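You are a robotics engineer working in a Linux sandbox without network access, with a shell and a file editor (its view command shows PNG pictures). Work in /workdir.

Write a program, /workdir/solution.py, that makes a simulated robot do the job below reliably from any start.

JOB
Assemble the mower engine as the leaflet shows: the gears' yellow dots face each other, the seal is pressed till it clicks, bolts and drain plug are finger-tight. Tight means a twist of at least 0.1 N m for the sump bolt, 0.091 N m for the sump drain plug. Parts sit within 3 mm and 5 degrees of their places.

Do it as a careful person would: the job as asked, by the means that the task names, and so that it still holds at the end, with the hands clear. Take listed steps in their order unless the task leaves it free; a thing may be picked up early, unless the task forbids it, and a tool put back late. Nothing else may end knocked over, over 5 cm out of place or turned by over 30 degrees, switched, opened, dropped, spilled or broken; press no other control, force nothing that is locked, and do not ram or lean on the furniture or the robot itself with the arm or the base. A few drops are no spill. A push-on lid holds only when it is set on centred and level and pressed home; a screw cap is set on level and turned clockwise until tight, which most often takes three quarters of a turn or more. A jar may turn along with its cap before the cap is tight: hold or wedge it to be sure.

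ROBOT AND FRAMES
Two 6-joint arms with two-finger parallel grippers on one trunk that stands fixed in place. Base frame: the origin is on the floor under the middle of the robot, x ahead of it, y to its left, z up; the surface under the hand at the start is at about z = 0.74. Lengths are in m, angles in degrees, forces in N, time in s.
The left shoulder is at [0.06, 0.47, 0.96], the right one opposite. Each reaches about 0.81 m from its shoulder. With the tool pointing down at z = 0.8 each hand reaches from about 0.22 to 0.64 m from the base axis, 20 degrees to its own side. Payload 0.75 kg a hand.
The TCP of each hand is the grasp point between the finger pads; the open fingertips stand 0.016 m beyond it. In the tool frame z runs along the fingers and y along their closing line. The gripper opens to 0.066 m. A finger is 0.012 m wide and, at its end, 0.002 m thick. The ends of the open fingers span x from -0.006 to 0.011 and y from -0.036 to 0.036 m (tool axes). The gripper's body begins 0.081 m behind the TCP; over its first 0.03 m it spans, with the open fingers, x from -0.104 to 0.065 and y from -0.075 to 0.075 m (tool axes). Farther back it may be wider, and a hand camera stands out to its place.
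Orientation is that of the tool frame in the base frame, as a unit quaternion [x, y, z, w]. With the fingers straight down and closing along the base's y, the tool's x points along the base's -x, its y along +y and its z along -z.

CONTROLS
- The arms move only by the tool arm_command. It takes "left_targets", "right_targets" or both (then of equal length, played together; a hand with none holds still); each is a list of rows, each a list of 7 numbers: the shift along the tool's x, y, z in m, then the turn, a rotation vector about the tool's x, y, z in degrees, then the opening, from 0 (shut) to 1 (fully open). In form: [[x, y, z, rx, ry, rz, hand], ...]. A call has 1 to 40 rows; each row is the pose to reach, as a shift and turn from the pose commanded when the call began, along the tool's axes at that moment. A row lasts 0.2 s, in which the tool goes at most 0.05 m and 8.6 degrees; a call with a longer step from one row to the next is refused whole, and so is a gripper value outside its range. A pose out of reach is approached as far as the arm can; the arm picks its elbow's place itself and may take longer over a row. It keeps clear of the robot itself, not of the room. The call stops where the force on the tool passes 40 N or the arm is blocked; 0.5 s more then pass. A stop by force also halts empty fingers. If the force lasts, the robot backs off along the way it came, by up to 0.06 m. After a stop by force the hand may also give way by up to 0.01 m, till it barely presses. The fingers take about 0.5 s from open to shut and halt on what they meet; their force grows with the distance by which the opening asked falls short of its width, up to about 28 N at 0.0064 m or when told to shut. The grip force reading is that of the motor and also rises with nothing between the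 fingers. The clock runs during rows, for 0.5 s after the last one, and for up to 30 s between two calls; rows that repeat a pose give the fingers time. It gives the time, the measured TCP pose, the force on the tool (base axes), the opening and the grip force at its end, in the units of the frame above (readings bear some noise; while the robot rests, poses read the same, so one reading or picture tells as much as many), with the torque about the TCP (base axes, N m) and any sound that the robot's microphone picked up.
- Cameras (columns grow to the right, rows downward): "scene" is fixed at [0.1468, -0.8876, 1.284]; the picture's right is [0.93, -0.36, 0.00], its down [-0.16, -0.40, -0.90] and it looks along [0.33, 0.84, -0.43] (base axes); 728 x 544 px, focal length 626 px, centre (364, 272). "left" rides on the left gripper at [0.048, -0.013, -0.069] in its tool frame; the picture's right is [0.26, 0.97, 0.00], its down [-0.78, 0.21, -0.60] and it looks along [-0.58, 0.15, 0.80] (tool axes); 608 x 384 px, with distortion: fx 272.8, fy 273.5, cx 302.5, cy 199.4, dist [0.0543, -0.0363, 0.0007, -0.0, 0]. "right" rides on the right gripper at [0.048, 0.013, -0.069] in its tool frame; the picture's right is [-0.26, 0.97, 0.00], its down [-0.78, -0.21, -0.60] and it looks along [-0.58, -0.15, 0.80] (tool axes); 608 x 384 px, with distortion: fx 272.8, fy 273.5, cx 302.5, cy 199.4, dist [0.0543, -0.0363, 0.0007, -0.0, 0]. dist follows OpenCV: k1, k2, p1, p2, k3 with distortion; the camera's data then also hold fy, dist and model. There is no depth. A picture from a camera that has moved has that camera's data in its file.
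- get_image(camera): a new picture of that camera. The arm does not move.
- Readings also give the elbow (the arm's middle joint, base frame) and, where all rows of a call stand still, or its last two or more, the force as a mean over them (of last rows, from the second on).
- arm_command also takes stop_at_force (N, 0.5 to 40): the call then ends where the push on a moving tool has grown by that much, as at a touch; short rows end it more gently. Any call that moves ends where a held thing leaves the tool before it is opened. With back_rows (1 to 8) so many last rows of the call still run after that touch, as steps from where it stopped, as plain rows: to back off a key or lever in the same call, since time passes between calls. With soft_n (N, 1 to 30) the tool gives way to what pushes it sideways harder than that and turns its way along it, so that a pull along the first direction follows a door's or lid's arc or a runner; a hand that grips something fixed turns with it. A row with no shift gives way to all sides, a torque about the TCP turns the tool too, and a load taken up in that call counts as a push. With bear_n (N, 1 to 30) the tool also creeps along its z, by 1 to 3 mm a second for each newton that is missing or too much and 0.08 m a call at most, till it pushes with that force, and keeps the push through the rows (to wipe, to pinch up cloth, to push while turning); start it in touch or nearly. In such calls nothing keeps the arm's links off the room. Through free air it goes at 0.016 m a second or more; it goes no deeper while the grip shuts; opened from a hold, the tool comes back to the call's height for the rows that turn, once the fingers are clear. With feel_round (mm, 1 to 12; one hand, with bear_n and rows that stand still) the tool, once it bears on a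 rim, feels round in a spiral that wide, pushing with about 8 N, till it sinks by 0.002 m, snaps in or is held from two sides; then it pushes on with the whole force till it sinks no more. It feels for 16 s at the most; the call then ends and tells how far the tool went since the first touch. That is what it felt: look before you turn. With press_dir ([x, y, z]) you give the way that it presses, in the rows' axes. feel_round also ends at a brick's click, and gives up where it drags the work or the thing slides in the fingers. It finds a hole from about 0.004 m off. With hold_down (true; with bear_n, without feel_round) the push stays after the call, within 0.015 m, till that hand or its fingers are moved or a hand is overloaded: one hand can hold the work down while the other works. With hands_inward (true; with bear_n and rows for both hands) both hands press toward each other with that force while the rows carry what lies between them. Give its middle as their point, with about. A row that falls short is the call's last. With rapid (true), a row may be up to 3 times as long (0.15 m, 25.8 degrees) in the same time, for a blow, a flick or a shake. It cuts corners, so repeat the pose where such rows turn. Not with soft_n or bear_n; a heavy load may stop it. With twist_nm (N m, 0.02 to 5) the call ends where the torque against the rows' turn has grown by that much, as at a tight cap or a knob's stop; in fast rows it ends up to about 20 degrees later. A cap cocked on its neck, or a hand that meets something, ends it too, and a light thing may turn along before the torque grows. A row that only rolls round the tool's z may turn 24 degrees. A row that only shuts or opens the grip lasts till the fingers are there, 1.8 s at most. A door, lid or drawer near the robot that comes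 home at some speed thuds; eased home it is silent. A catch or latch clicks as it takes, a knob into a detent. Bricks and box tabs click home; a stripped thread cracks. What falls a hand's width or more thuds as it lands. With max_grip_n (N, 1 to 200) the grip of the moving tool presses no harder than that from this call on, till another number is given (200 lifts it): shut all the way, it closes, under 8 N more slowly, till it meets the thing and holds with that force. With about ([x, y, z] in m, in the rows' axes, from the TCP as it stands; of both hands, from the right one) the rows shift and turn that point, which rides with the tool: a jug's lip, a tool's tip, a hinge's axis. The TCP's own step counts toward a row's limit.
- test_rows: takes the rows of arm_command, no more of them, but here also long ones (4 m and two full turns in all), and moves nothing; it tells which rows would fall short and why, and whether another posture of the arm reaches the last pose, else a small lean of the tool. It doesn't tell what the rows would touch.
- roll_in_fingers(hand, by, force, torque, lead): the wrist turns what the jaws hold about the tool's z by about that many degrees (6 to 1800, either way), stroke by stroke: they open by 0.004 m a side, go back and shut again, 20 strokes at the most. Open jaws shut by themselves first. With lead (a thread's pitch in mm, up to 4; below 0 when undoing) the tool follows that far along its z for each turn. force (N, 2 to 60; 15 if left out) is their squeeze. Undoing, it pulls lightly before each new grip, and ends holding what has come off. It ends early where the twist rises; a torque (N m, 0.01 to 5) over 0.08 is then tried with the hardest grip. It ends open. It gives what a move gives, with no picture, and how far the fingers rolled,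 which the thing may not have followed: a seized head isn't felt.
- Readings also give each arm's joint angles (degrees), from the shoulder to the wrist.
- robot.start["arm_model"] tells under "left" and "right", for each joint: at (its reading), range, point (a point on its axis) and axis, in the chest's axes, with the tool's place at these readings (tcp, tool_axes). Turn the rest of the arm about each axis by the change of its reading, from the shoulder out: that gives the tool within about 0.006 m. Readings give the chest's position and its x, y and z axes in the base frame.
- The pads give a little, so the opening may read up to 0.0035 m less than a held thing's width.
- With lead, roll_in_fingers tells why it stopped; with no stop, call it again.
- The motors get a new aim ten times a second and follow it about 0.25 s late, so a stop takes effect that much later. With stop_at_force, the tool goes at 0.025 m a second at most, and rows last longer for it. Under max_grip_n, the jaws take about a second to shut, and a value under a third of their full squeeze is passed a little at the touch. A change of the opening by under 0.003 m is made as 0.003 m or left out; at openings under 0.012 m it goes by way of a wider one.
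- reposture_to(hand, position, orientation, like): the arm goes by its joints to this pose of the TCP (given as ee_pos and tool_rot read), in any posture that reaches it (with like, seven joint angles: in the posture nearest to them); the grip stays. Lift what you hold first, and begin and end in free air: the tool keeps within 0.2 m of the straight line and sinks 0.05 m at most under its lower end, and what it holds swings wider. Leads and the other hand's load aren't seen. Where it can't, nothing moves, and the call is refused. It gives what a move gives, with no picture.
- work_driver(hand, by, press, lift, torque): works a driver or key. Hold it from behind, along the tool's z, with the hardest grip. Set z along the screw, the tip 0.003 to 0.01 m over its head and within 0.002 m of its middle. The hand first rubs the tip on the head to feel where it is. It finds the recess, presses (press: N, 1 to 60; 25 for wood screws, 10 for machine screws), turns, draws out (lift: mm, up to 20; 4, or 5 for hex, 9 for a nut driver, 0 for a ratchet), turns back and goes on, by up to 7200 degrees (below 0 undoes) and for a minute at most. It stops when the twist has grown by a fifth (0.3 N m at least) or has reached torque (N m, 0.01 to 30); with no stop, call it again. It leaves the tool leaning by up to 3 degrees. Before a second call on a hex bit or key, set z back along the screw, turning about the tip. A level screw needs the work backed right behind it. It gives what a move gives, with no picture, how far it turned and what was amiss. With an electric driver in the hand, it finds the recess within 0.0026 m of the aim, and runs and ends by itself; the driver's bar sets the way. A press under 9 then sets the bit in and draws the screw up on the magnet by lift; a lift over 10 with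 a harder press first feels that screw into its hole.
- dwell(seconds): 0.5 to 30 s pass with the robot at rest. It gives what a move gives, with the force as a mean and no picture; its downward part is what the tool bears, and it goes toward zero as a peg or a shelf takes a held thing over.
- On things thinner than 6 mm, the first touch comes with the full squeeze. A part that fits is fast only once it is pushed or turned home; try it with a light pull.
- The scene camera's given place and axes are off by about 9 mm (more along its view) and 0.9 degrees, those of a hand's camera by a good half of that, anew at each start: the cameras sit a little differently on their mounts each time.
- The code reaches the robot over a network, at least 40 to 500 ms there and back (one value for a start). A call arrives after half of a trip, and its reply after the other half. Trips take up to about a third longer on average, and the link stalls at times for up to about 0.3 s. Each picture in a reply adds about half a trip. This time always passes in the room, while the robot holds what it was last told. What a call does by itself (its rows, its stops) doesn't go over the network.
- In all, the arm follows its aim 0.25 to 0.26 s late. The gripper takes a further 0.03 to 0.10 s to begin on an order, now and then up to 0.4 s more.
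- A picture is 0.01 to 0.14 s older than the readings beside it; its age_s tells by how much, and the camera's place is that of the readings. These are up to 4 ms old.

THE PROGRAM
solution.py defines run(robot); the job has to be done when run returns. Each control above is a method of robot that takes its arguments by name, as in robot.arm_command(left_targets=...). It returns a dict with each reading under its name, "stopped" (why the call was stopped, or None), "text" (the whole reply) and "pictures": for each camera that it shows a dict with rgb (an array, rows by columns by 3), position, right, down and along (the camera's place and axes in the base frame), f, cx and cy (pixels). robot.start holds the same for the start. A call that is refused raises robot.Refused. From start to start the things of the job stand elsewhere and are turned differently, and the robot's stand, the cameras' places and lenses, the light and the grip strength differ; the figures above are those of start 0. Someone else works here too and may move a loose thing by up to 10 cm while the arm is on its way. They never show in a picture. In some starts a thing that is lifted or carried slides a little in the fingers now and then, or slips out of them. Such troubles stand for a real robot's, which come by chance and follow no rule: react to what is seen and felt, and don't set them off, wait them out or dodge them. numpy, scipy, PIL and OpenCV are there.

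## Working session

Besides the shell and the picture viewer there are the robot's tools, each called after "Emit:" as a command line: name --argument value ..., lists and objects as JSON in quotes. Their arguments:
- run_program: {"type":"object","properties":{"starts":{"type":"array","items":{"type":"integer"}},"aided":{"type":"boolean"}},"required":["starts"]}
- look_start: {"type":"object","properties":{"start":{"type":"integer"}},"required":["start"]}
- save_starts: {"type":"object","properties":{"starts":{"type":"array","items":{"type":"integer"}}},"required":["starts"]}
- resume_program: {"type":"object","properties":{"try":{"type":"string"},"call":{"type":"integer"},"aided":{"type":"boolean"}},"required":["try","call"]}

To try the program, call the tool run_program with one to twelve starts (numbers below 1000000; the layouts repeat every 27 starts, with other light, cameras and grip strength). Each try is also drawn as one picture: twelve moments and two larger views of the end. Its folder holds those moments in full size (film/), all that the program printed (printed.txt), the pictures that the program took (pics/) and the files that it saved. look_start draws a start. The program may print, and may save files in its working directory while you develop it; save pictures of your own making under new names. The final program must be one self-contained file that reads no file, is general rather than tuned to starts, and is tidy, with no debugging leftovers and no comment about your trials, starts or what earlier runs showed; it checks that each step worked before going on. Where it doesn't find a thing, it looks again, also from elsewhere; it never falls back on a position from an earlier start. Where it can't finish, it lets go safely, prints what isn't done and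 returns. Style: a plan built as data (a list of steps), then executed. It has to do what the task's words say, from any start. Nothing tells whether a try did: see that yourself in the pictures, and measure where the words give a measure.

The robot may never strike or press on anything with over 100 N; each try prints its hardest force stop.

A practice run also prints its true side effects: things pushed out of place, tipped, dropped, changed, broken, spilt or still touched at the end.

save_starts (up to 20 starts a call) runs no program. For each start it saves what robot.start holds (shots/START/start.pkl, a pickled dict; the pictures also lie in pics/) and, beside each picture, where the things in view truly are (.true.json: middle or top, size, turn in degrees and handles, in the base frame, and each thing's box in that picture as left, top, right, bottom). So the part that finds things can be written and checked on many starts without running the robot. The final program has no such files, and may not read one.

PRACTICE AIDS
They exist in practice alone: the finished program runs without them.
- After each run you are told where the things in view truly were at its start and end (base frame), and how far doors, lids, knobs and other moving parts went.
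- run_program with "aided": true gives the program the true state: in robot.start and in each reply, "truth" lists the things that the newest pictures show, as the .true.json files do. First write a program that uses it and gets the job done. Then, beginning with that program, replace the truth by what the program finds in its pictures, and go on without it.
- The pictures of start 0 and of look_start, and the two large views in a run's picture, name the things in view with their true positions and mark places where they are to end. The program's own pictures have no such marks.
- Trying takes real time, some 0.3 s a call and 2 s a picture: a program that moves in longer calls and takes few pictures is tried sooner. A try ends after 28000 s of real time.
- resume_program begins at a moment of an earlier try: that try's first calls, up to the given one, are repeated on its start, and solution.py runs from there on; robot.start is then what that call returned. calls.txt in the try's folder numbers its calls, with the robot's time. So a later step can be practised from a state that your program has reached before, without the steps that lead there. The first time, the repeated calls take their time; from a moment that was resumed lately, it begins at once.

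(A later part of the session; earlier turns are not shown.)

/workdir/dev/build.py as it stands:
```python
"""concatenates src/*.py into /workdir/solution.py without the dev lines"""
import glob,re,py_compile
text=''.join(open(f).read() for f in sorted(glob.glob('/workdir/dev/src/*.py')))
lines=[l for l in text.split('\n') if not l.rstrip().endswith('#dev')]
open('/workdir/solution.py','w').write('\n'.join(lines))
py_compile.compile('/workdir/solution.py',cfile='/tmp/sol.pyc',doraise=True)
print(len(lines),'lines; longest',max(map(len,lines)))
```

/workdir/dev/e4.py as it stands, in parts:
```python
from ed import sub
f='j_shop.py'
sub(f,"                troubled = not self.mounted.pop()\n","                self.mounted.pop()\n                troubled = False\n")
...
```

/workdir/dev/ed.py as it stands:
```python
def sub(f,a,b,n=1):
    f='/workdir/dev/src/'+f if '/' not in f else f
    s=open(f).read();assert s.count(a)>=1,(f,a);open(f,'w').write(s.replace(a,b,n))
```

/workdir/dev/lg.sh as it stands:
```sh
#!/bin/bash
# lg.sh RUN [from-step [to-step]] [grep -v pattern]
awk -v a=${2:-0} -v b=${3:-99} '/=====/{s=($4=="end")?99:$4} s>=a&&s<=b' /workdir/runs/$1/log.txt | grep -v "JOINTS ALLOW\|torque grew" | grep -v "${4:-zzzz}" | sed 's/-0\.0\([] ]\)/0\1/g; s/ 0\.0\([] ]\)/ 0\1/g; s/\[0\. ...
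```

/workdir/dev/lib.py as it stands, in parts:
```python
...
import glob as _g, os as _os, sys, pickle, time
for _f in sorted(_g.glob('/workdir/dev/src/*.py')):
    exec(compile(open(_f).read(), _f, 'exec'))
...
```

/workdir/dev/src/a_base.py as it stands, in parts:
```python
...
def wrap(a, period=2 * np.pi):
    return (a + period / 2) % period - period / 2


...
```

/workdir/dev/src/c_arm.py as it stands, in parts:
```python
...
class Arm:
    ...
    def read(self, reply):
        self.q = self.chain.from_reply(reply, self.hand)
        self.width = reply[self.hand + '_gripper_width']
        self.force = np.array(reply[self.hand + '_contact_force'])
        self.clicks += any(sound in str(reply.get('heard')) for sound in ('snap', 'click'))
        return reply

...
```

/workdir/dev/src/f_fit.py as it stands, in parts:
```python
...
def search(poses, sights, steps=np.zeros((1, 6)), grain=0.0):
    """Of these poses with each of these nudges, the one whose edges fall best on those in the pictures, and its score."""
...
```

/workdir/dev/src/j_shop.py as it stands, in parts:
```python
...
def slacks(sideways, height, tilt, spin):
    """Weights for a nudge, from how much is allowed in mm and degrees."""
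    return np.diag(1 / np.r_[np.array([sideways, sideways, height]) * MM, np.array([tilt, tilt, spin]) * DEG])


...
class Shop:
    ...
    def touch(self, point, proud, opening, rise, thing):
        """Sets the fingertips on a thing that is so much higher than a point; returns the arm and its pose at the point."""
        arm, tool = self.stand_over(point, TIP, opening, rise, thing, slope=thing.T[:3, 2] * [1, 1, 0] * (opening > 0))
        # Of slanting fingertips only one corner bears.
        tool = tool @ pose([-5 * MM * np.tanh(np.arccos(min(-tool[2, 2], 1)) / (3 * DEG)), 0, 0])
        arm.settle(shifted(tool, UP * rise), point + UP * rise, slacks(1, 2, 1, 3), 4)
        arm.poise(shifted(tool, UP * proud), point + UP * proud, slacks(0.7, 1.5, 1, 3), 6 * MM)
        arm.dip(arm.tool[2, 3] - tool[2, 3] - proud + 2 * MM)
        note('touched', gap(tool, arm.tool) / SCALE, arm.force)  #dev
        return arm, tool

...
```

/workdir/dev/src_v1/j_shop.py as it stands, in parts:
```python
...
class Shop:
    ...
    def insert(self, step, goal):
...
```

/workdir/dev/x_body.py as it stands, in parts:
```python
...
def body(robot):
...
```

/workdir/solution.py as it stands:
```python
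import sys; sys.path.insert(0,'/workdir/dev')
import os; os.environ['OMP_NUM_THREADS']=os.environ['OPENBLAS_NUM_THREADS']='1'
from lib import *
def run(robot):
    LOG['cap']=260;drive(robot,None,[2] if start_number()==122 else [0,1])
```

```bash
cd /workdir; W=170 dev/lg.sh 073_start122 0 99 'haul\|bear \|stock\|measure\|recognise\|at grip\|shut' | head -40; cat dev/src/b_camera.py dev/src/d_survey.py dev/src/f_fit.py
```

```text
4 ===== 2 governor gear real 3 cpu 0
4 rake with 16.20 now inf right 18.61 H(40.3,0,0)
22 TROUBLE the bolt is not in the fingers
96 found
96 rake with 18.79 now inf right 18.63 H(40.3,0,0)
105 slid? 0.74 0.91 [2.5 -0.2 -2.7 0.4 5.7 0.1]
107 slid? 0.75 0.94 [2.4 -0.2 -2.4 1.4 4.6 0.3]
111 down [-0.3 0.4 -0.5 0.1 -0.1 0.1]
115 rake with 18.79 now inf left 15.44 H(40.3,0,0)
132 slid? 1.10 1.29 [0.9 0.7 1.0 -1.1 -0.4 0]
134 slid? 1.11 1.29 [0.8 0.9 1.1 -1.1 -0.6 0.3]
136 stroke of 13.96 [624.5 131.7 740.3] [-41.0 -41.0 0] 26.70 34.00
142 behind [0 -0.9 -0.2 0.2 0 0.4] [-2.3 1.5 0.1] #17
144 raked [-3.1 -3.1 -0.1 -0.1 0.2 -0.3] [7.1 -5.2 -1.9] #18
160 sought [569.3 75.5 749.4] (governor gear [568.8 76.1 749.5] 0.00 0.96) #20
166 down [-0.9 -0.7 0.2 -0.2 0 -0.3]
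169 pick governor gear left 9.90 H(1.5,0,0) 20.00
185 over mouth [-0.8 0.3 -3.0 0.6 0 -0.2]
186 dipped -6.57 [1.4 -0.5 0 -0.1 -0.5 -0.2] [-0.7 0.5 2.4]
188 seated 0.28 [0.9 -0.3 0 -0.1 0.3 -0.2] [-5.1 2.6 11.2]
192 gauge governor gear [-0.2 0.2 2.3 0 0 60.6] 2.34 1.29 #27
192 stand left 3.11 0.00
194 gauge governor gear [-0.3 -0.1 0.7 -0.1 -0.1 60.6] 0.70 1.29 #28
194 ===== end
# ---------------------------------------------------------------------------- cameras

class View:
    """A picture with its camera's lens and pose."""

    def __init__(self, picture):
        self.rgb = np.ascontiguousarray(picture['rgb'], np.uint8)
        u, _, vt = np.linalg.svd(np.c_[picture['right'], picture['down'], picture['along']])
        self.T = pose(picture['position'], u @ vt)
        self.focal = np.array([picture['f'], picture.get('fy', picture['f'])], float) * 1.0027
        self.centre = np.array([picture['cx'] - 0.5, picture['cy']], float)
        self.dist = np.array(picture.get('dist', np.zeros(5)), float)
        self.arm = self.q = self.tool = self.width = self.hidden = None

    @property
    def eye(self):
        return self.T[:3, 3]

    def project(self, points):
        c = (points - self.eye) @ self.T[:3, :3]
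        z = np.maximum(c[..., 2], 1e-4)
        x, y = np.clip(c[..., 0] / z, -6, 6), np.clip(c[..., 1] / z, -6, 6)
        k1, k2, p1, p2, _ = self.dist
        r2 = np.minimum(x * x + y * y, 2.2)
        k = 1 + r2 * (k1 + k2 * r2)
        return np.stack([x * k + 2 * p1 * x * y + p2 * (r2 + 2 * x * x),
                         y * k + 2 * p2 * x * y + p1 * (r2 + 2 * y * y)], -1) * self.focal + self.centre

    def hide(self, bodies, margin=3):
        """Marks the pixels that these convex bodies, given by their corners, cover."""
        self.hidden = np.zeros(self.rgb.shape[:2], np.uint8)
        for corners in bodies:
            between = corners[:, None, None] + (corners[None] - corners[:, None])[:, :, None] * np.linspace(0, 1, 7)[:, None]
            ahead = between[(between - self.eye) @ self.T[:3, 2] > 0.01]
            cv2.fillConvexPoly(self.hidden, cv2.convexHull(np.round(self.project(ahead)).astype(np.int32)), 1)
        self.hidden = cv2.dilate(self.hidden, np.ones((2 * margin + 1,) * 2, np.uint8))

    def sees(self, uv, margin=2):
        """Which pixels lie in the picture and clear of the fingers."""
        rows, cols = self.rgb.shape[:2]
        u, v = uv[..., 0], uv[..., 1]
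        inside = (u > margin) & (v > margin) & (u < cols - 1 - margin) & (v < rows - 1 - margin)
        if self.hidden is not None:
            inside &= self.hidden[np.clip(v + 0.5, 0, rows - 1).astype(int), np.clip(u + 0.5, 0, cols - 1).astype(int)] == 0
        return inside

    def tint(self, rgb):
        """Brightness and chroma against those of the bench."""
        return log_colour(rgb) - self.arm.wood

    def plan_view(self, corner, shape, cell, height=BENCH):
        """The picture laid on a level plane, rows along x and columns along y, and where it is valid."""
        grid = np.empty((*shape, 3), np.float32)
        grid[..., 0] = (corner[0] + np.arange(shape[0]) * cell)[:, None]
        grid[..., 1] = (corner[1] + np.arange(shape[1]) * cell)[None]
        grid[..., 2] = height
        uv = self.project(grid).astype(np.float32)
        return cv2.remap(self.rgb, uv[..., 0], uv[..., 1], cv2.INTER_LINEAR), self.sees(uv)


def sample(image, uv):
    """The image's values at subpixel places."""
    flat = np.asarray(uv, np.float32).reshape(-1, 2)
    count = len(flat)
    flat = np.vstack([flat, np.zeros((-count % 512 if count else 512, 2), np.float32)]).reshape(-1, 512, 2)
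    values = cv2.remap(image, flat, None, cv2.INTER_LINEAR, borderMode=cv2.BORDER_REPLICATE)
    return values.reshape(-1, *image.shape[2:])[:count].reshape(*uv.shape[:-1], *image.shape[2:])


def log_colour(rgb):
    """Logs of the ratios of red to green and of green to blue, and of the brightness."""
    return np.log(np.asarray(rgb, np.float32) + 4) @ np.array([[1, 0, 0.3], [-1, 1, 0.5], [0, -1, 0.2]], np.float32)


# ---------------------------------------------------------------------------- calibration

def wood_colour(views):
    """The colour of the bench as one camera renders it."""
    seen = [log_colour(top[valid]) for top, valid in (v.plan_view((0.32, -0.25), (70, 150), 4 * MM) for v in views)]
    seen = np.vstack(seen)
    return np.median(seen[seen[:, 0] > np.median(seen[:, 0])], axis=0)


def grain_marks(view):
    """Marks in the bench's grain: rough places, rays in the camera's frame and descriptors."""
    cell, size = 0.8 * MM, 720
    corner = view.eye[:2] + view.T[:2, 2] * 0.1 - cell * size / 2
    top, valid = view.plan_view(corner, (size, size), cell)
    woody = valid & (view.tint(cv2.blur(top, (5, 5)))[..., 0] > -0.17)
    weight = woody.astype(np.float32)
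    grey = np.log(cv2.cvtColor(top, cv2.COLOR_RGB2GRAY).astype(np.float32) + 8)
    grey = (grey - cv2.blur(grey * weight, (41, 41)) / (cv2.blur(weight, (41, 41)) + 1e-3)) * weight
    grey = np.clip(128 + 350 * grey, 0, 255).astype(np.uint8)
    sift = cv2.SIFT_create(1200, contrastThreshold=0.015, edgeThreshold=8)
    inner = (cv2.blur(weight, (13, 13)) > 0.93).astype(np.uint8)
    marks = list({k.pt: k for k in sift.detect(grey, inner)}.values())
    if len(marks) < 20:
        return None
    for k in marks:
        k.angle = 0
    marks, descriptors = sift.compute(grey, marks)
    places = corner + (np.array([k.pt[::-1] for k in marks]) - 0.25) * cell
    rays = (np.c_[places, np.full(len(places), BENCH)] - view.eye) @ view.T[:3, :3]
    return places.astype(np.float32), rays / rays[:, 2:], descriptors


def match_marks(a, b):
    """The rays to the marks that two pictures share, or None."""
    cost = (a[2] ** 2).sum(1)[:, None] + (b[2] ** 2).sum(1)[None] - 2 * a[2] @ b[2].T
    for axis in (0, 1):
        cost[np.abs(a[0][:, None, axis] - b[0][None, :, axis]) > 0.09] = 1e9
    rows, best = np.arange(len(cost)), cost.argmin(1)
    first = cost[rows, best]
    cost[rows, best] = 1e9
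    good = np.flatnonzero((first < 0.62 * cost.min(1)) & (first < 1e8))
    if len(good) < 14:
        return None
    _, agree = cv2.findHomography(a[0][good] / MM, b[0][best[good]] / MM, cv2.RANSAC, 1.2)
    if agree is None or agree.sum() < 14:
        return None
    good = good[agree[:, 0] > 0]
    good = good[::1 + len(good) // 90]
    return a[1][good], b[1][best[good]]


def on_bench(T, rays):
    """Where rays meet the bench, how that changes with the camera's pose, and a pixel's size there."""
    d = rays @ T[:3, :3].T
    arm = d * ((BENCH - T[2, 3]) / d[:, 2:])
    slide = np.concatenate([np.broadcast_to(np.eye(2), (len(d), 2, 2)), -(d[:, :2] / d[:, 2:])[..., None]], 2)
    pixel = norm(arm) ** 1.5 / np.sqrt(T[2, 3] - BENCH) / 273
    return T[:2, 3] + arm[:, :2], np.concatenate([slide, np.cross(arm[:, None], slide)], 2), pixel


def shared_marks(views):
    """For each two pictures that overlap, the rays to the marks that they share."""
    marks = [grain_marks(v) for v in views]
    pairs = {}
    for (i, a), (j, b) in itertools.combinations(enumerate(marks), 2):
        if a and b and norm(np.median(a[0], 0) - np.median(b[0], 0)) < 0.27:
            pairs[i, j] = match_marks(a, b)
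    return {pair: rays for pair, rays in pairs.items() if rays}


def calibrate(arms, views):
    """Fits the arms' errors so that the marks in the bench's grain fall together in all pictures.

    Marks that are not on the bench lose their say as the doubt shrinks. Returns in how many pairs
    of pictures the marks agree in the end, for the arm that has the fewest.
    """
    for arm in arms:
        arm.wood = wood_colour([v for v in views if v.arm is arm])
    pairs = shared_marks(views)
    count, each = len(views), len(Arm.SPREAD)
    spread = np.tile(Arm.SPREAD, len(arms))
    size = 6 * count + len(spread)
    for doubt in np.array([40, 30, 20, 12, 8, 5, 3, 2, 1, 0.5, 0, 0, 0]) * MM:
        H, g, agreed = np.zeros((size, size)), np.zeros(size), Counter()
        for (i, j), (rays_i, rays_j) in pairs.items():
            (Xi, Ji, si), (Xj, Jj, sj) = on_bench(views[i].T, rays_i), on_bench(views[j].T, rays_j)
            miss, noise = Xi - Xj, np.hypot(0.4 * np.hypot(si, sj), doubt)
            for J, s, k, sign in ((Ji, si, i, 1), (Jj, sj, j, -1)):
                J[:, :, 2] -= sign * miss * (s * s / (si * si + sj * sj) / (views[k].eye[2] - BENCH))[:, None]
            w = 1 / noise / (1 + (norm(miss) / (2 * noise)) ** 2)
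            J = (np.concatenate([Ji, -Jj], 2) * w[:, None, None]).reshape(-1, 12)
            at = np.r_[6 * i + np.arange(6), 6 * j + np.arange(6)]
            H[np.ix_(at, at)] += J.T @ J
            g[at] += J.T @ (miss * w[:, None]).ravel()
            agreed[views[i].arm] += views[i].arm is views[j].arm and np.median(norm(miss) / noise) < 1.5
        for i, v in enumerate(views):
            model = v.arm.camera_pose(v.q)
            slope = np.array([gap(model, v.arm.camera_pose(v.q, v.arm.errors + 1e-4 * e)) for e in np.eye(each)]).T * 1e4
            miss, noise = gap(model, v.T), np.repeat([0.2 * MM, 0.04 * DEG], 3)
            w = 1 / noise / np.sqrt(1 + ((miss / noise) ** 2).sum() / 20)
            J = np.c_[np.eye(6), -slope] * w[:, None]
            at = np.r_[6 * i + np.arange(6), 6 * count + each * arms.index(v.arm) + np.arange(each)]
            H[np.ix_(at, at)] += J.T @ J
            g[at] += J.T @ (miss * w)
        H[6 * count:, 6 * count:] += np.diag(spread ** -2)
        g[6 * count:] += np.concatenate([arm.errors for arm in arms]) / spread ** 2
        step = -np.linalg.solve(H, g)
        for arm, change in zip(arms, step[6 * count:].reshape(len(arms), -1)):
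            arm.errors = arm.errors + change
        for i, v in enumerate(views):
            v.T = v.arm.camera_pose(v.q) if doubt > 2 * MM else nudged(v.T, step[6 * i:6 * i + 6])
    calibrate.left = np.median([norm(v.eye - v.arm.camera_pose(v.q)[:3, 3]) for v in views]), len(pairs), list(agreed.values())  #dev
    for v in views:
        v.arm.place(v)
    return min(agreed[arm] for arm in arms)


# ---------------------------------------------------------------------------- survey

# Where the right hand looks from (x, y, z, heading, pitch); the left one mirrors it.
SURVEY = [(0.31, -0.48, 0.97, -160, -35), (0.58, -0.60, 0.99, -170, -35), (0.56, -0.34, 1.00, -60, -15),
          (0.37, 0.00, 0.94, -80, -20), (0.32, -0.29, 0.93, -60, -35), (0.31, -0.17, 0.95, 10, -25),
          (0.57, -0.18, 0.99, 60, 20), (0.60, -0.55, 0.99, 90, -15), (0.60, -0.46, 0.99, 130, -15),
          (0.51, -0.61, 0.98, 110, -15), (0.32, -0.59, 0.93, 30, -35), (0.31, -0.49, 0.94, 90, -35),
          (0.58, -0.30, 0.97, 180, -35), (0.57, -0.11, 0.95, 180, -35), (0.59, -0.16, 0.99, 170, -35),
          (0.50, -0.01, 0.95, 180, -35), (0.43, -0.03, 0.97, 170, -35)]
PARK = (0.33, -0.52, 1.03, 0, 0)


def station(arm, x, y, z, heading, pitch):
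    return arm.chain.backward(pose([x, y * arm.side, z], tool_axes(heading * arm.side * DEG, pitch * DEG)))


# ---------------------------------------------------------------------------- fitting shapes to pictures

class Thing:
    def __init__(self, kind, T, score=0.0):
        self.kind, self.shape, self.T, self.score = kind, SHAPES[kind], T, score

    def at(self, T):
        return Thing(self.kind, T)

    def points(self, count=300):
        return carry(self.T, self.shape.cloud[::(len(self.shape.cloud) // count) | 1])

    def holds(self, points):
        return self.shape.holds(carry(inverse(self.T), points) / MM)

    def surrounds(self, point):
        """Whether a point lies in the middle of a small thing or in a bore."""
        point = np.r_[point[:2], self.middle[2]] if self.kind in ('gasket', *SLIM) else point
        if self.radius > 70 * MM:
            return self.kind != 'rack' and self.holds(point + np.c_[circle(7 * MM, count=8), np.zeros(8)]).sum() > 4
        half = np.maximum((self.shape.high - self.shape.low) * [0.35, 0.35, 0.5], [7 * MM, 7 * MM, 0])
        return (np.abs((point - self.middle) @ self.T[:3, :3]) < half).all()

    @property
    def middle(self):
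        return carry(self.T, (self.shape.low + self.shape.high) / 2)

    @property
    def radius(self):
        return norm(self.shape.high - self.shape.low) / 2

    def blocks(self, points, eye):
        back = inverse(self.T)
        return self.shape.blocks(carry(back, points), carry(back, eye))


def visible(points, view, others):
    seen = view.sees(view.project(points), 4) & ((points - view.eye) @ view.T[:3, 2] > 0.02)
    if seen.any():
        middle = points[seen].mean(0)
        way, spread = middle - view.eye, norm(points[seen] - middle).max()
        for other in others:
            nearest = view.eye + way * np.clip((other.middle - view.eye) @ way / (way @ way), 0, 1)
            if seen.any() and norm(nearest - other.middle) < other.radius + spread:
                seen[seen] = ~other.blocks(points[seen] + 1.2 * MM * unit(view.eye - points[seen]), view.eye)
    return seen


class Sighting:
    """The edges of a thing that one picture should show, and the picture's contrast around them.

    The gasket has the same edges as the rim that it lies on, so only its colour counts.
    """

    BLEND = np.array([[0.33, 0.4, 0.27], [0.8, -0.8, 0], [0.3, 0.3, -0.6]], np.float32)
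    GREENNESS = np.array([[-0.6, 1, -0.4]] * 3, np.float32) * 0.7

    def __init__(self, thing, view, others, reach):
        edges, blend = (thing.shape.silhouette, self.GREENNESS) if thing.kind == 'gasket' else (thing.shape.outline, self.BLEND)
        points, along = edges(carry(inverse(thing.T), view.eye))
        seen = visible(carry(thing.T, points), view, others)
        self.view, self.points, self.along, self.count = view, points[seen], along[seen], seen.sum()
        self.pixel = (thing.middle - view.eye) @ view.T[:3, 2] / view.focal[0]
        if self.count:
            uv, pad = view.project(carry(thing.T, self.points)), min(reach / abs(self.pixel), 150) + 8
            self.corner = np.maximum(uv.min(0) - pad, 0).astype(int)
            right, bottom = (uv.max(0) + pad).astype(int)
            self.image = np.sqrt(view.rgb[self.corner[1]:bottom, self.corner[0]:right] + np.float32(6)) @ blend.T

    def lay(self, T):
        """The edges' pixels, their normals, and how the pixels follow a nudge of the thing."""
        points = carry(T, self.points)
        uv = self.view.project(points)
        slope = np.stack([self.view.project(points + 1e-5 * e) - uv for e in np.eye(3)], -1) * 1e5
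        along = unit(np.einsum('nij,nj->ni', slope, self.along @ T[:3, :3].T))
        follow = np.concatenate([slope, np.cross((points - T[:3, 3])[:, None], slope)], 2)
        return uv - self.corner, along[:, ::-1] * [1, -1], follow

    def blur(self, sigma):
        smooth = cv2.GaussianBlur(self.image, (0, 0), sigma)
        du, dv = (cv2.Sobel(smooth, cv2.CV_32F, 1 - k, k, scale=np.hypot(sigma, 1) / 8) for k in (0, 1))
        self.tensor = np.stack([(du * du).sum(2), (du * dv).sum(2), (dv * dv).sum(2)], -1)

    def answer(self, uv, normal):
        """From 0 to 1, how well the picture shows an edge with this normal at each pixel."""
        a, b, c = np.moveaxis(sample(self.tensor, uv), -1, 0)
        across = np.maximum(a * normal[..., 0] ** 2 + 2 * b * normal[..., 0] * normal[..., 1] + c * normal[..., 1] ** 2, 0)
        return across / (across + 4 * np.maximum(a + c - across, 0) + 0.04)

    def nearest_edges(self, uv, normal, reach):
        """How far along its normal each edge lies from one in the picture, and how clear that one is."""
        steps = np.arange(-reach - 1.5, reach + 1.6, 0.5)
        line = uv[:, None] + normal[:, None] * steps[:, None]
        profile = sum(sample(self.image, line + normal[:, None, ::-1] * [k, -k]) for k in (-0.8, 0, 0.8)) / 3
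        strength, steps = norm(profile[:, 3:] - profile[:, :-3]), steps[:-3] + 0.75
        left, here, right = strength[:, :-2], strength[:, 1:-1], strength[:, 2:]
        clear = here ** 2 / (here ** 2 + 0.25) * (here >= left) * (here >= right)
        best = np.arange(len(uv)), (clear * np.sqrt(here) * np.exp(-(steps[1:-1] / reach) ** 2 * 1.5)).argmax(1)
        between = (right - left)[best] / np.maximum((2 * here - left - right)[best], 1e-6) / 4
        return steps[1:-1][best[1]] + np.clip(between, -0.25, 0.25), clear[best]


def sightings(thing, views, others=(), reach=4 * MM, most=6):
    """The pictures that show a thing best."""
    def merit(view):
        return unit(view.eye - thing.middle)[2] - 4 * norm(view.eye - thing.middle)

    found, others = [], [o for o in others if o is not thing]
    for view in sorted(views, key=merit, reverse=True):
        if len(found) < most and visible(thing.points(24), view, ()).any():
            sighting = Sighting(thing, view, others, reach)
            found += [sighting] if sighting.count > 7 else []
    return found


def search(poses, sights, steps=np.zeros((1, 6)), grain=0.0):
    """Of these poses with each of these nudges, the one whose edges fall best on those in the pictures, and its score."""
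    total, count = np.zeros((len(poses), len(steps))), 1e-9
    for s in sights:
        s.blur(max(0.6, 0.6 * grain / s.pixel))
        for scores, T in zip(total, poses):
            uv, normal, follow = (a[::1 + s.count // 150] for a in s.lay(T))
            scores += s.answer(uv + (follow @ steps.T).transpose(2, 0, 1), normal).mean(1) * min(s.count, 60)
        count += min(s.count, 60)
    i, j = np.unravel_index(total.argmax(), total.shape)
    return nudged(poses[i], steps[j]), total[i, j] / count


def refine(T, sights, freedom, reaches=(3, 2, 1.5, 1.5)):
    """Draws a pose onto the pictures' edges. The rows of freedom are the nudges that are likely."""
    start, amount = T, np.zeros(len(freedom))
    for reach in reaches:
        rows, misses, weights = [np.zeros((0, len(freedom)))], [[]], [[]]
        for s in sights:
            uv, normal, follow = s.lay(T)
            miss, clear = s.nearest_edges(uv, normal, reach)
            rows.append(np.einsum('ni,nij->nj', normal, follow) @ freedom.T)
            misses.append(miss)
            weights.append(clear * min(1.0, (60 / s.count) ** 0.5))
        J, miss, clear = np.vstack(rows), np.concatenate(misses), np.concatenate(weights)
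        step = np.zeros(len(freedom))
        for _ in range(4):
            w = 2 * clear / (1 + ((miss - J @ step) / (0.35 * reach)) ** 2) ** 1.5
            step = np.linalg.solve((J.T * w) @ J + np.eye(len(step)), (J.T * w) @ miss - amount)
        amount += step
        T = nudged(start, amount @ freedom)
    return T


def freedom(shift=(0, 0, 0), turn=(0, 0, 0), axes=np.eye(3), lever=(0, 0, 0)):
    """Likely shifts (mm) and turns (degrees) along and about these axes, which meet a lever short of the origin."""
    rows = np.kron(np.eye(2), axes.T) * np.r_[np.multiply(shift, MM), np.multiply(turn, DEG)][:, None]
    rows[:, :3] += np.cross(rows[:, 3:], lever)
    return rows[rows.any(1)]


def lattice(reach, grain, rises=(0,)):
    """Level shifts within reach, at each of these rises."""
    steps = np.arange(-round(reach / grain), round(reach / grain) + 1) * grain
    return np.array([(x, y, z, 0, 0, 0) for x in steps for y in steps for z in rises if np.hypot(x, y) <= reach * 1.1])


class Fingertips:
    """The edges of the open fingers that stand out in their own camera's pictures."""

    def __init__(self, view):
        ends = np.array([corners[[[0, 1], [2, 5], [3, 7]]] for corners in finger_corners(view.width)]).reshape(-1, 2, 3)
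        along = np.repeat(ends[:, 1] - ends[:, 0], 20, 0)
        self.edges = np.repeat(ends[:, 0], 20, 0) + along * np.tile(np.linspace(0.05, 0.8, 20), 6)[:, None], unit(along)
        self.kind, self.T, self.middle, self.shape = 'fingers', view.tool, view.tool[:3, 3], self

    def outline(self, eye):
        return self.edges


def find_fingertips(arm, views):
    """Places the fingers in front of their camera; they are what stays sharp in the mean of its pictures."""
    own = [v for v in views if v.arm is arm]
    mean = copy.copy(own[-1])
    mean.rgb, mean.hidden = sum(v.rgb.astype(np.float32) for v in own) / len(own), None
    sights = [Sighting(Fingertips(mean), mean, (), 6 * MM)]
    T, _ = search([mean.tool], sights, lattice(3.5 * MM, 0.5 * MM, np.arange(-3, 3.1, 0.5) * MM), 0.5 * MM)
    T = refine(T, sights, freedom((2, 2, 2), (0, 0, 0.1), T[:3, :3]))
    arm.tips = arm.tips @ inverse(mean.tool) @ T
    for v in own:
        arm.place(v)
```

```bash
cd /workdir; W=150 dev/lg.sh 071_start365542 15 15 'haul\|stock\|measure\|recognise\|at grip\|shut' | head -60
```

```text
1308 ===== 15 seal real 4491 cpu 173
1308 pick seal right 9.71 H(2.5,0,0) 30.00
1326 slid? 0.82 0.92 [-7.2 -0.3 -5.2 -0.1 24.1 2.8]
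1329 down [-1.6 -0.5 0 -0.4 0.2 0]
1333 pick seal left 0.01 H(2.5,0,0) 0.00
1351 over mouth [-0.2 0.5 -3.5 0.4 0.6 -0.2]
1352 dipped -9.88 [1.0 -0.2 0 -0.5 -0.6 -0.2] [0.5 -0.1 1.1]
1356 seated 0.35 [-0.1 -0.1 0 0.0 -0.2 -0.9] [3.9 -2.2 0.3]
1360 gauge seal [-0.4 0.4 7.6 0 0 -104.1] 7.64 0.79 #161
1360 stand left 2.75 0.00
1362 gauge seal [0.3 0.8 3.8 0 0 -104.1] 3.76 0.86 #162
1362 stand left 1.92 0.00
1367 touched [0.8 -1.1 7.3 -0.3 0.1 0.1] [-4.7 3.6 11.3]
1368 bear 2 [0.6 -1.3 10.2 -0.2 0.1 0.1] [3.8 -3.5 4.6]
1369 bear 5 [0.7 -1.0 10.2 -0.3 0.1 0.1] [2.4 -3.6 12.4]
1370 bear 8 [0.7 -1.0 10.2 -0.2 -0.1 0.1] [0.8 -1.5 12.4]
1371 bear 11 [0.8 -0.9 10.1 -0.2 -0.1 0] [0.8 -1.1 17.9]
1372 bear 14 [0.8 -0.9 10.1 -0.2 -0.1 -0.1] [2.0 -0.9 21.5]
1373 bear 17 [0.8 -0.9 10.1 -0.2 0 -0.2] [0 0.8 20.9]
1374 bear 20 [0.8 -0.9 10.1 -0.2 -0.1 -0.2] [0.4 -0.1 25.3]
1375 bear 23 [0.8 -0.8 10.1 -0.2 0 -0.3] [-1.0 0.1 26.7]
1376 bear 26 [0.7 -1.0 10.0 0 0.1 -0.3] [-1.5 0.6 29.7]
1377 bear 29 [0.8 -1.0 9.9 0 0 -0.1] [0.3 -0.7 40.5]
1378 twisted [2.9 -3.3 16.4 -0.7 -1.3 -24.6] [1.6 -1.0 -3.2]
1379 twisted [2.8 -2.9 23.8 -0.9 -0.8 24.6] [-0.1 -0.1 -3.9]
1380 twisted [2.7 -3.3 31.7 -0.8 -1.1 0.1] [-0.3 0.2 -3.8]
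1380 pressed [2.7 -3.3 31.7 -0.8 -1.1 0.1] [-0.3 0.2 -3.8]
1383 gauge seal [0.2 -0.3 9.1 0 0 -104.1] 9.09 0.76 #163
1383 stand left 2.73 0.00
1385 gauge seal [-0.6 -0.6 4.0 0 0 -104.1] 3.99 0.86 #164
1385 stand left 3.00 0.00
1427 TROUBLE the left arm is held up
1428 gauge seal [1.0 0.6 3.7 0 0 -104.1] 3.73 0.79 #165
1428 stand left 2.32 0.00
1431 gauge seal [0.9 0.4 3.0 0 0 -104.1] 3.05 0.73 #166
1431 stand left 4.74 0.00
1433 gauge seal [0.9 0.3 3.0 0 0 -104.1] 3.01 0.71 #167
1433 stand left 3.12 0.00
1461 touched [-1.6 1.1 2.6 -0.1 0.6 -0.3] [0.6 0.2 4.6]
1463 bear 2 [-1.7 1.3 5.9 0.1 0.5 -0.2] [-0.1 0.5 2.9]
1464 bear 5 [-1.6 1.3 5.4 0.1 0.4 -0.2] [-2.1 1.7 12.3]
1465 bear 8 [-1.7 1.3 5.5 0.2 0.2 -0.3] [-3.3 4.3 13.9]
1466 bear 11 [-1.6 1.3 5.5 0.2 0.2 -0.2] [-2.6 2.4 18.7]
1467 bear 14 [-1.6 1.1 5.2 0.2 0.3 -0.2] [-4.3 4.5 21.0]
1468 bear 17 [-1.6 1.1 5.2 0.2 0.3 -0.2] [-3.8 3.1 25.5]
1469 bear 20 [-1.5 1.2 5.2 0.2 0.3 -0.2] [-3.4 3.1 29.7]
1470 bear 23 [-1.5 1.3 5.2 0.2 0.4 -0.2] [-5.5 6.1 30.8]
1471 bear 26 [-1.4 1.2 5.1 0.2 0.4 -0.2] [-6.5 4.6 31.0]
1472 bear 29 [-1.7 1.1 5.5 0.1 0.5 -0.1] [-1.1 0.9 4.7]
1474 twisted [2.6 3.7 2.4 0.2 0.1 -23.8] [-1.9 4.0 18.5]
1475 twisted [-3.6 -3.6 2.3 0.1 0.2 23.8] [-2.9 0.3 20.8]
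1476 twisted [-1.2 -0.1 2.3 0.2 0.2 1.1] [-2.6 1.8 19.3]
1476 pressed [-1.2 -0.1 2.3 0.2 0.2 1.1] [-2.6 1.8 19.3]
1479 gauge seal [0.4 0.3 3.2 0 0 -104.1] 3.21 0.88 #168
1479 stand left 3.66 0.00
1482 gauge seal [0.1 0.2 2.6 0 0 -104.1] 2.63 0.83 #169
1482 stand left 5.33 0.00
1484 gauge seal [0.1 0.3 2.7 0 0 -104.1] 2.71 0.74 #170
1484 stand left 5.10 0.00
1507 touched [-1.5 -2.2 2.9 0.4 0.1 -0.2] [0.1 -0.4 4.5]
```

```bash
cd /workdir/dev; python - <<'E'
from ed import sub
sub('j_shop.py',"slacks(0.7, 1.5, 1, 3), 6 * MM)","slacks(0.7, 1.5, 1, 3), (10 if thing.kind == 'seal' else 6) * MM)")
s=open('build.py').read()
s=s.replace("open('/workdir/solution.py','w').write('\\n'.join(lines))","open('/workdir/solution.py','w').write(re.sub(r'\\n{4,}','\\n\\n\\n','\\n'.join(lines)))")
open('build.py','w').write(s)
E
python build.py; cd ..; awk 'length>130{c++} length>120{d++} END{print c,d}' solution.py; awk 'length>130{print NR": "$0}' solution.py; python -m pyflakes solution.py 2>&1 | head; grep -n "note(\|keep(\|trace(\|report(\|#dev\|SCALE" solution.py
```

```text
2603 lines; longest 164
37 88
486:         return max(norm(way[:3]) / 0.042, norm(way[3:]) / ((18 if rolls_only else 7.5) * DEG), np.abs(a - b).max() / (18 * DEG), 1e-6)
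539:         return list(np.array([np.interp(np.cumsum(speeds) / speeds.sum() * rows[-1], rows, joint) for joint in np.transpose(way)]).T)
546:             steady = higher is not None and np.abs(higher - rungs[-1]).max() < 12 * DEG and higher[2] > min(rungs[-1][2], 28 * DEG)
619:         """Leans on what lies under the tool, harder whenever it sinks no more, till the tool is down at this pose, strays or clicks."""
657:         """Shuts the fingers softly. Once they are on their way it asks for more, but too little to move them, so that the motor adds no force."""
807:         self.cloud = np.vstack([np.c_[self.grid[solid], (self.bottom + t * (self.top - self.bottom))[solid]] for t in layers]) * MM
910:     shape.lathe(tube(0, 39, 37, 47), shown=False).line(teeth(52, 39, 0.5), 47).line(teeth(52, 39, 0.5), 37, -3, -1).line(circle(3.3, (34, 0)), 47)
931:     shape = Shape(132).prism(box(-37.5, 37.5, -128, 128), 0, 16).prism(box(5.5, 37.5, -33, 128), 16, 32).bore(7.5, (0, -94.5), 16, 5)
958:         'seal': Shape(19).lathe([(11.3, 0), (17, 0), (17.9, 1), (17.9, 7.5), (17.5, 8), (12.5, 8), (11.3, 5)]).line(circle(14.25), 8).line(circle(16.25), 8).done(),
959:         'pulley': Shape(29).lathe([(9.15, 0), (27, 0), (27, 2), (20, 11), (27, 18.5), (27, 20), (14, 20), (14, 22.9), (9.15, 22.9)]).done(),
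962:         'bolt': Shape(11).lathe([(0, 0), (2.7, 0), (4.05, 3), (4.05, 16.8), (3.75, 16.9), (3.75, 37.9), (8.5, 37.9), (8.5, 39.3), (0, 39.3)])
1173:     'rack': Looks(WOODEN, 1, (0,), 0.85), 'gasket stand': Looks(WOODEN, 2, (0,), 0.75), 'washer stand': Looks(WOODEN, 2, (0,), 0.65),
1227:             options.append((score.max(), corners + self.corner + np.array(np.unravel_index(score.argmax(), score.shape)) * 2 * MM))
1342:     """Turns a gear's pose so that its dot lies on the spot that is brighter and yellower than both its sides; also says by how much."""
1423:             seen.T = refine(search([T, *tilts], sights, steps, grain)[0], sights, freedom((1.5, 1.5, 2), (6, 6, 0)), (5, 3, 2, 1.5))
1436:         plain.T, _ = max((search([T], sightings(plain.at(T), views, others, 25 * MM, 4), lattice(reach, grain), grain) for T in poses),
1446:         for guess in itertools.islice(plan.guesses(kind, tilt * DEG, known), count + (3 if size > 80 * MM else 12 if size > 20 * MM else 20)):
1502:     (-106, -60, -28, 28, -97, 14), (-122, -122, -28, 28, -126, 14))] + [section(-48, 48, -48, 48, z, 24) for z in (-140, -170, -200, -230)]) * MM
1542:         places = np.array(list(itertools.product(np.arange(0.26, 0.62 + radius, 0.01), np.arange(-0.4 - 2 * radius, 0.4 + 2 * radius, 0.01))))
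1561:     'dowel': [Hold(10, 9.5, 10, ANY_PITCH), Hold(10, 12, 10, ANY_PITCH, 1)], 'gasket': [Hold(17.5, -1.5, 19)], 'cover': [Hold(45, 27, 46, range(0, 46, 5))],
1587:                           (np.maximum(15 * DEG - leeway, 0) / (7 * DEG)) ** 2 + 3 * strain + 4 * np.exp(-off_trunk / (8 * MM)), np.inf)
1600:     """Where and facing which way the fingers may take a kind. The cover swings unless its boss is held by two of its twelve flats."""
1629:         table.append(sites @ pose(UP * (hold.floor - lowest) * MM, axes @ rot_z((hold.roll + hold.askew) * DEG)) @ pose(-pad * MM))
1722:         self.spots = self.relief.free_spots(shop.bench, min(norm(thing.shape.cloud - thing.shape.cloud.mean(0)).max() + 6 * MM, 80 * MM))
1729:         costs = grip_costs(arm, self.kind, self.hold, self.goal, self.rise, self.relief, 1.5 * MM) + self.keeling(grips(self.kind, self.hold))
1754:         return cheapest(zip(costs + (drawbacks(self.kind, hold, grip) + self.keeling(grip) if hold == self.hold else np.inf), goals))
1771:                 down = awkwardness(arm, shifted(T, UP * 2.5 * MM)[None] @ grip, HOVER, self.relief, (hold.across + 6) * MM, self.burden)[0]
1830:                 here = awkwardness(arm, poses, HOVER, relief, self.hold.width * MM) + np.where(room > 0.5 * MM, 8 * np.exp(-room / MM), np.inf)
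1854:         return np.array([shifted(P, UP * (body[:, 2].min() - self.thing.at(P).points()[:, 2].min())) for P in poses]), (40 * ahead + 25 * UP) * MM
1862:             costs = np.max([awkwardness(arm, P @ table, HOVER, relief, 26 * MM) for P in (*poses, shifted(poses[-1], back))], axis=0)
2028:         for path, fingers in [(rising, arm.opening), (onward, opening)] if rising and opening > arm.opening else [(rising + onward, opening)]:
2051:         """Brings a point of a hand over a point, as upright as it reaches and with one finger up a slope; returns the arm and its pose down there."""
2191:         _, opening = cheapest((awkwardness(arm, thing.T @ pick.grip[None], HOVER, relief, w)[0] - w / (8 * MM), w) for w in widths)
2332:         closed, troubled = [Thing(step.kind, self.place_of(step, step.seat)) for step in PLAN if step.kind in ('cover', 'bolt')], False
2430:                 arm.bear(turned(shifted(home, UP * (arm.tool[2, 3] - home[2, 3])), rot(home[:3, 2] * turn), carry(arm.tool, TIP)), -UP * 12)
2439:         arm, tool = self.touch(eyes[k] + unit(eyes[1 - k] - eyes[k]) * 8.5 * MM + UP * thing.shape.high[2], 0.0, 0.0, HOVER, thing)
2442:         arm.follow(arm.readings([shifted(tool, by) for by in [way * t - UP * 4 * MM * (1 - t) for t in eased(8)] + ring]), free=False)
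python3.13: No module named pyflakes
```

```bash
cd /workdir/dev; cat > wrap.py <<'E'
"""wraps long lines without changing the syntax tree"""
import ast, io, re, textwrap, tokenize
LIMIT=120
def bare(text):
    tree=ast.parse(text)
    for n in ast.walk(tree):
        if isinstance(n,(ast.FunctionDef,ast.ClassDef,ast.Module)) and ast.get_docstring(n): n.body[0].value.value=' '.join(n.body[0].value.value.split())
    return ast.dump(tree)
def once(text,skip):
    lines=text.split('\n')
    long=[i for i,l in enumerate(lines) if len(l)>LIMIT and l not in skip]
    if not long: return None
    i=long[0];L=lines[i];ind=len(L)-len(L.lstrip());s=L.strip()
    if s.startswith('"""') and s.endswith('"""'):
        lines[i:i+1]=textwrap.wrap(s,LIMIT-8,initial_indent=' '*ind,subsequent_indent=' '*ind);return '\n'.join(lines)
    if s.startswith('#'):
        j=i
        while lines[j+1].strip().startswith('#'): j+=1
        lines[i:j+1]=textwrap.wrap(' '.join(l.strip()[2:] for l in lines[i:j+1]),LIMIT-4,initial_indent=' '*ind+'# ',subsequent_indent=' '*ind+'# ');return '\n'.join(lines)
    stack=[];cands=[];prev=None;rhs=None;whole=True
    for t in tokenize.generate_tokens(io.StringIO(text).readline):
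        if t.start[0]>i+1: break
        here=t.start[0]==i+1
        if here and t.start[1]==ind and stack: whole=False
        if here and prev and prev.end[0]==i+1:
            if not stack and rhs is None and prev.string in('=','+=','return','yield','if','elif'): rhs=t.start[1]
            rank=None
            if prev.string==',': rank=0.3
            elif t.string=='for': rank=0
            elif t.string in('if','else','or','and'): rank=0.5
            elif t.string in '+-' and t.string and t.start[1]>prev.end[1] and L[t.end[1]]==' ': rank=0.8
            elif t.string=='.' and prev.string==')': rank=1.0
            if rank is not None and t.string.strip(): cands.append((rank,t.start[1],list(stack),rhs))
        if t.type==tokenize.OP and t.string in '([{': stack.append(t.end)
        if t.type==tokenize.OP and t.string in ')]}': stack.pop()
        if t.type not in(tokenize.NL,tokenize.COMMENT): prev=t
    whole=whole and not stack
    best=[]
    for rank,col,st,r in cands:
        if re.search(r'\bfor [\w, ()]*$',L[:col]) and ' in ' not in L[:col].rsplit('for ',1)[1] or re.search(r'lambda [\w, ]*$',L[:col]): continue
        if st:
            a=L[:col].rstrip();at=st[-1][1] if lines[st[-1][0]-1][st[-1][1]:].strip() else ind
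            b=' '*at+L[col:]
        elif whole and r is not None and col>r:
            end=':' if L.endswith(':') else ''
            a=(L[:r]+'('+L[r:col]).rstrip();b=' '*(r+1)+L[col:len(L)-len(end)]+')'+end
        else: continue
        if len(a)<=LIMIT and len(b)<len(L)-4: best.append((len(st)+rank+3*(len(b)>LIMIT)+abs(len(a)-max(len(b),85))/90+2*(len(b.strip())<14),a,b))
    if not best: skip.add(L);return text
    lines[i:i+1]=min(best)[1:];return '\n'.join(lines)
def wrapped(text):
    skip=set();before=bare(text)
    while (new:=once(text,skip)) is not None: text=new
    assert bare(text)==before
    return text
E
cat > build.py <<'E'
"""concatenates src/*.py into /workdir/solution.py without the dev lines"""
import glob,re,py_compile,sys
sys.path.insert(0,'/workdir/dev')
from wrap import wrapped
text=''.join(open(f).read() for f in sorted(glob.glob('/workdir/dev/src/*.py')))
text=re.sub(r'\n{4,}','\n\n\n','\n'.join(l for l in text.split('\n') if not l.rstrip().endswith('#dev')))
open('/tmp/raw.py','w').write(text)
text=wrapped(text)
open('/workdir/solution.py','w').write(text)
py_compile.compile('/workdir/solution.py',cfile='/tmp/sol.pyc',doraise=True)
print(text.count('\n'),'lines; longest',max(map(len,text.split('\n'))))
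E
time python build.py; diff /tmp/raw.py ../solution.py | grep '^>' | cut -c3-
```

```text
Traceback (most recent call last):
  File "/workdir/dev/build.py", line 8, in <module>
    text=wrapped(text)
  File "/workdir/dev/wrap.py", line 54, in wrapped
    assert bare(text)==before
           ~~~~^^^^^^
  File "/workdir/dev/wrap.py", line 5, in bare
    tree=ast.parse(text)
SyntaxError: invalid syntax

real	0m1.621s
user	0m1.579s
sys	0m0.024s
```

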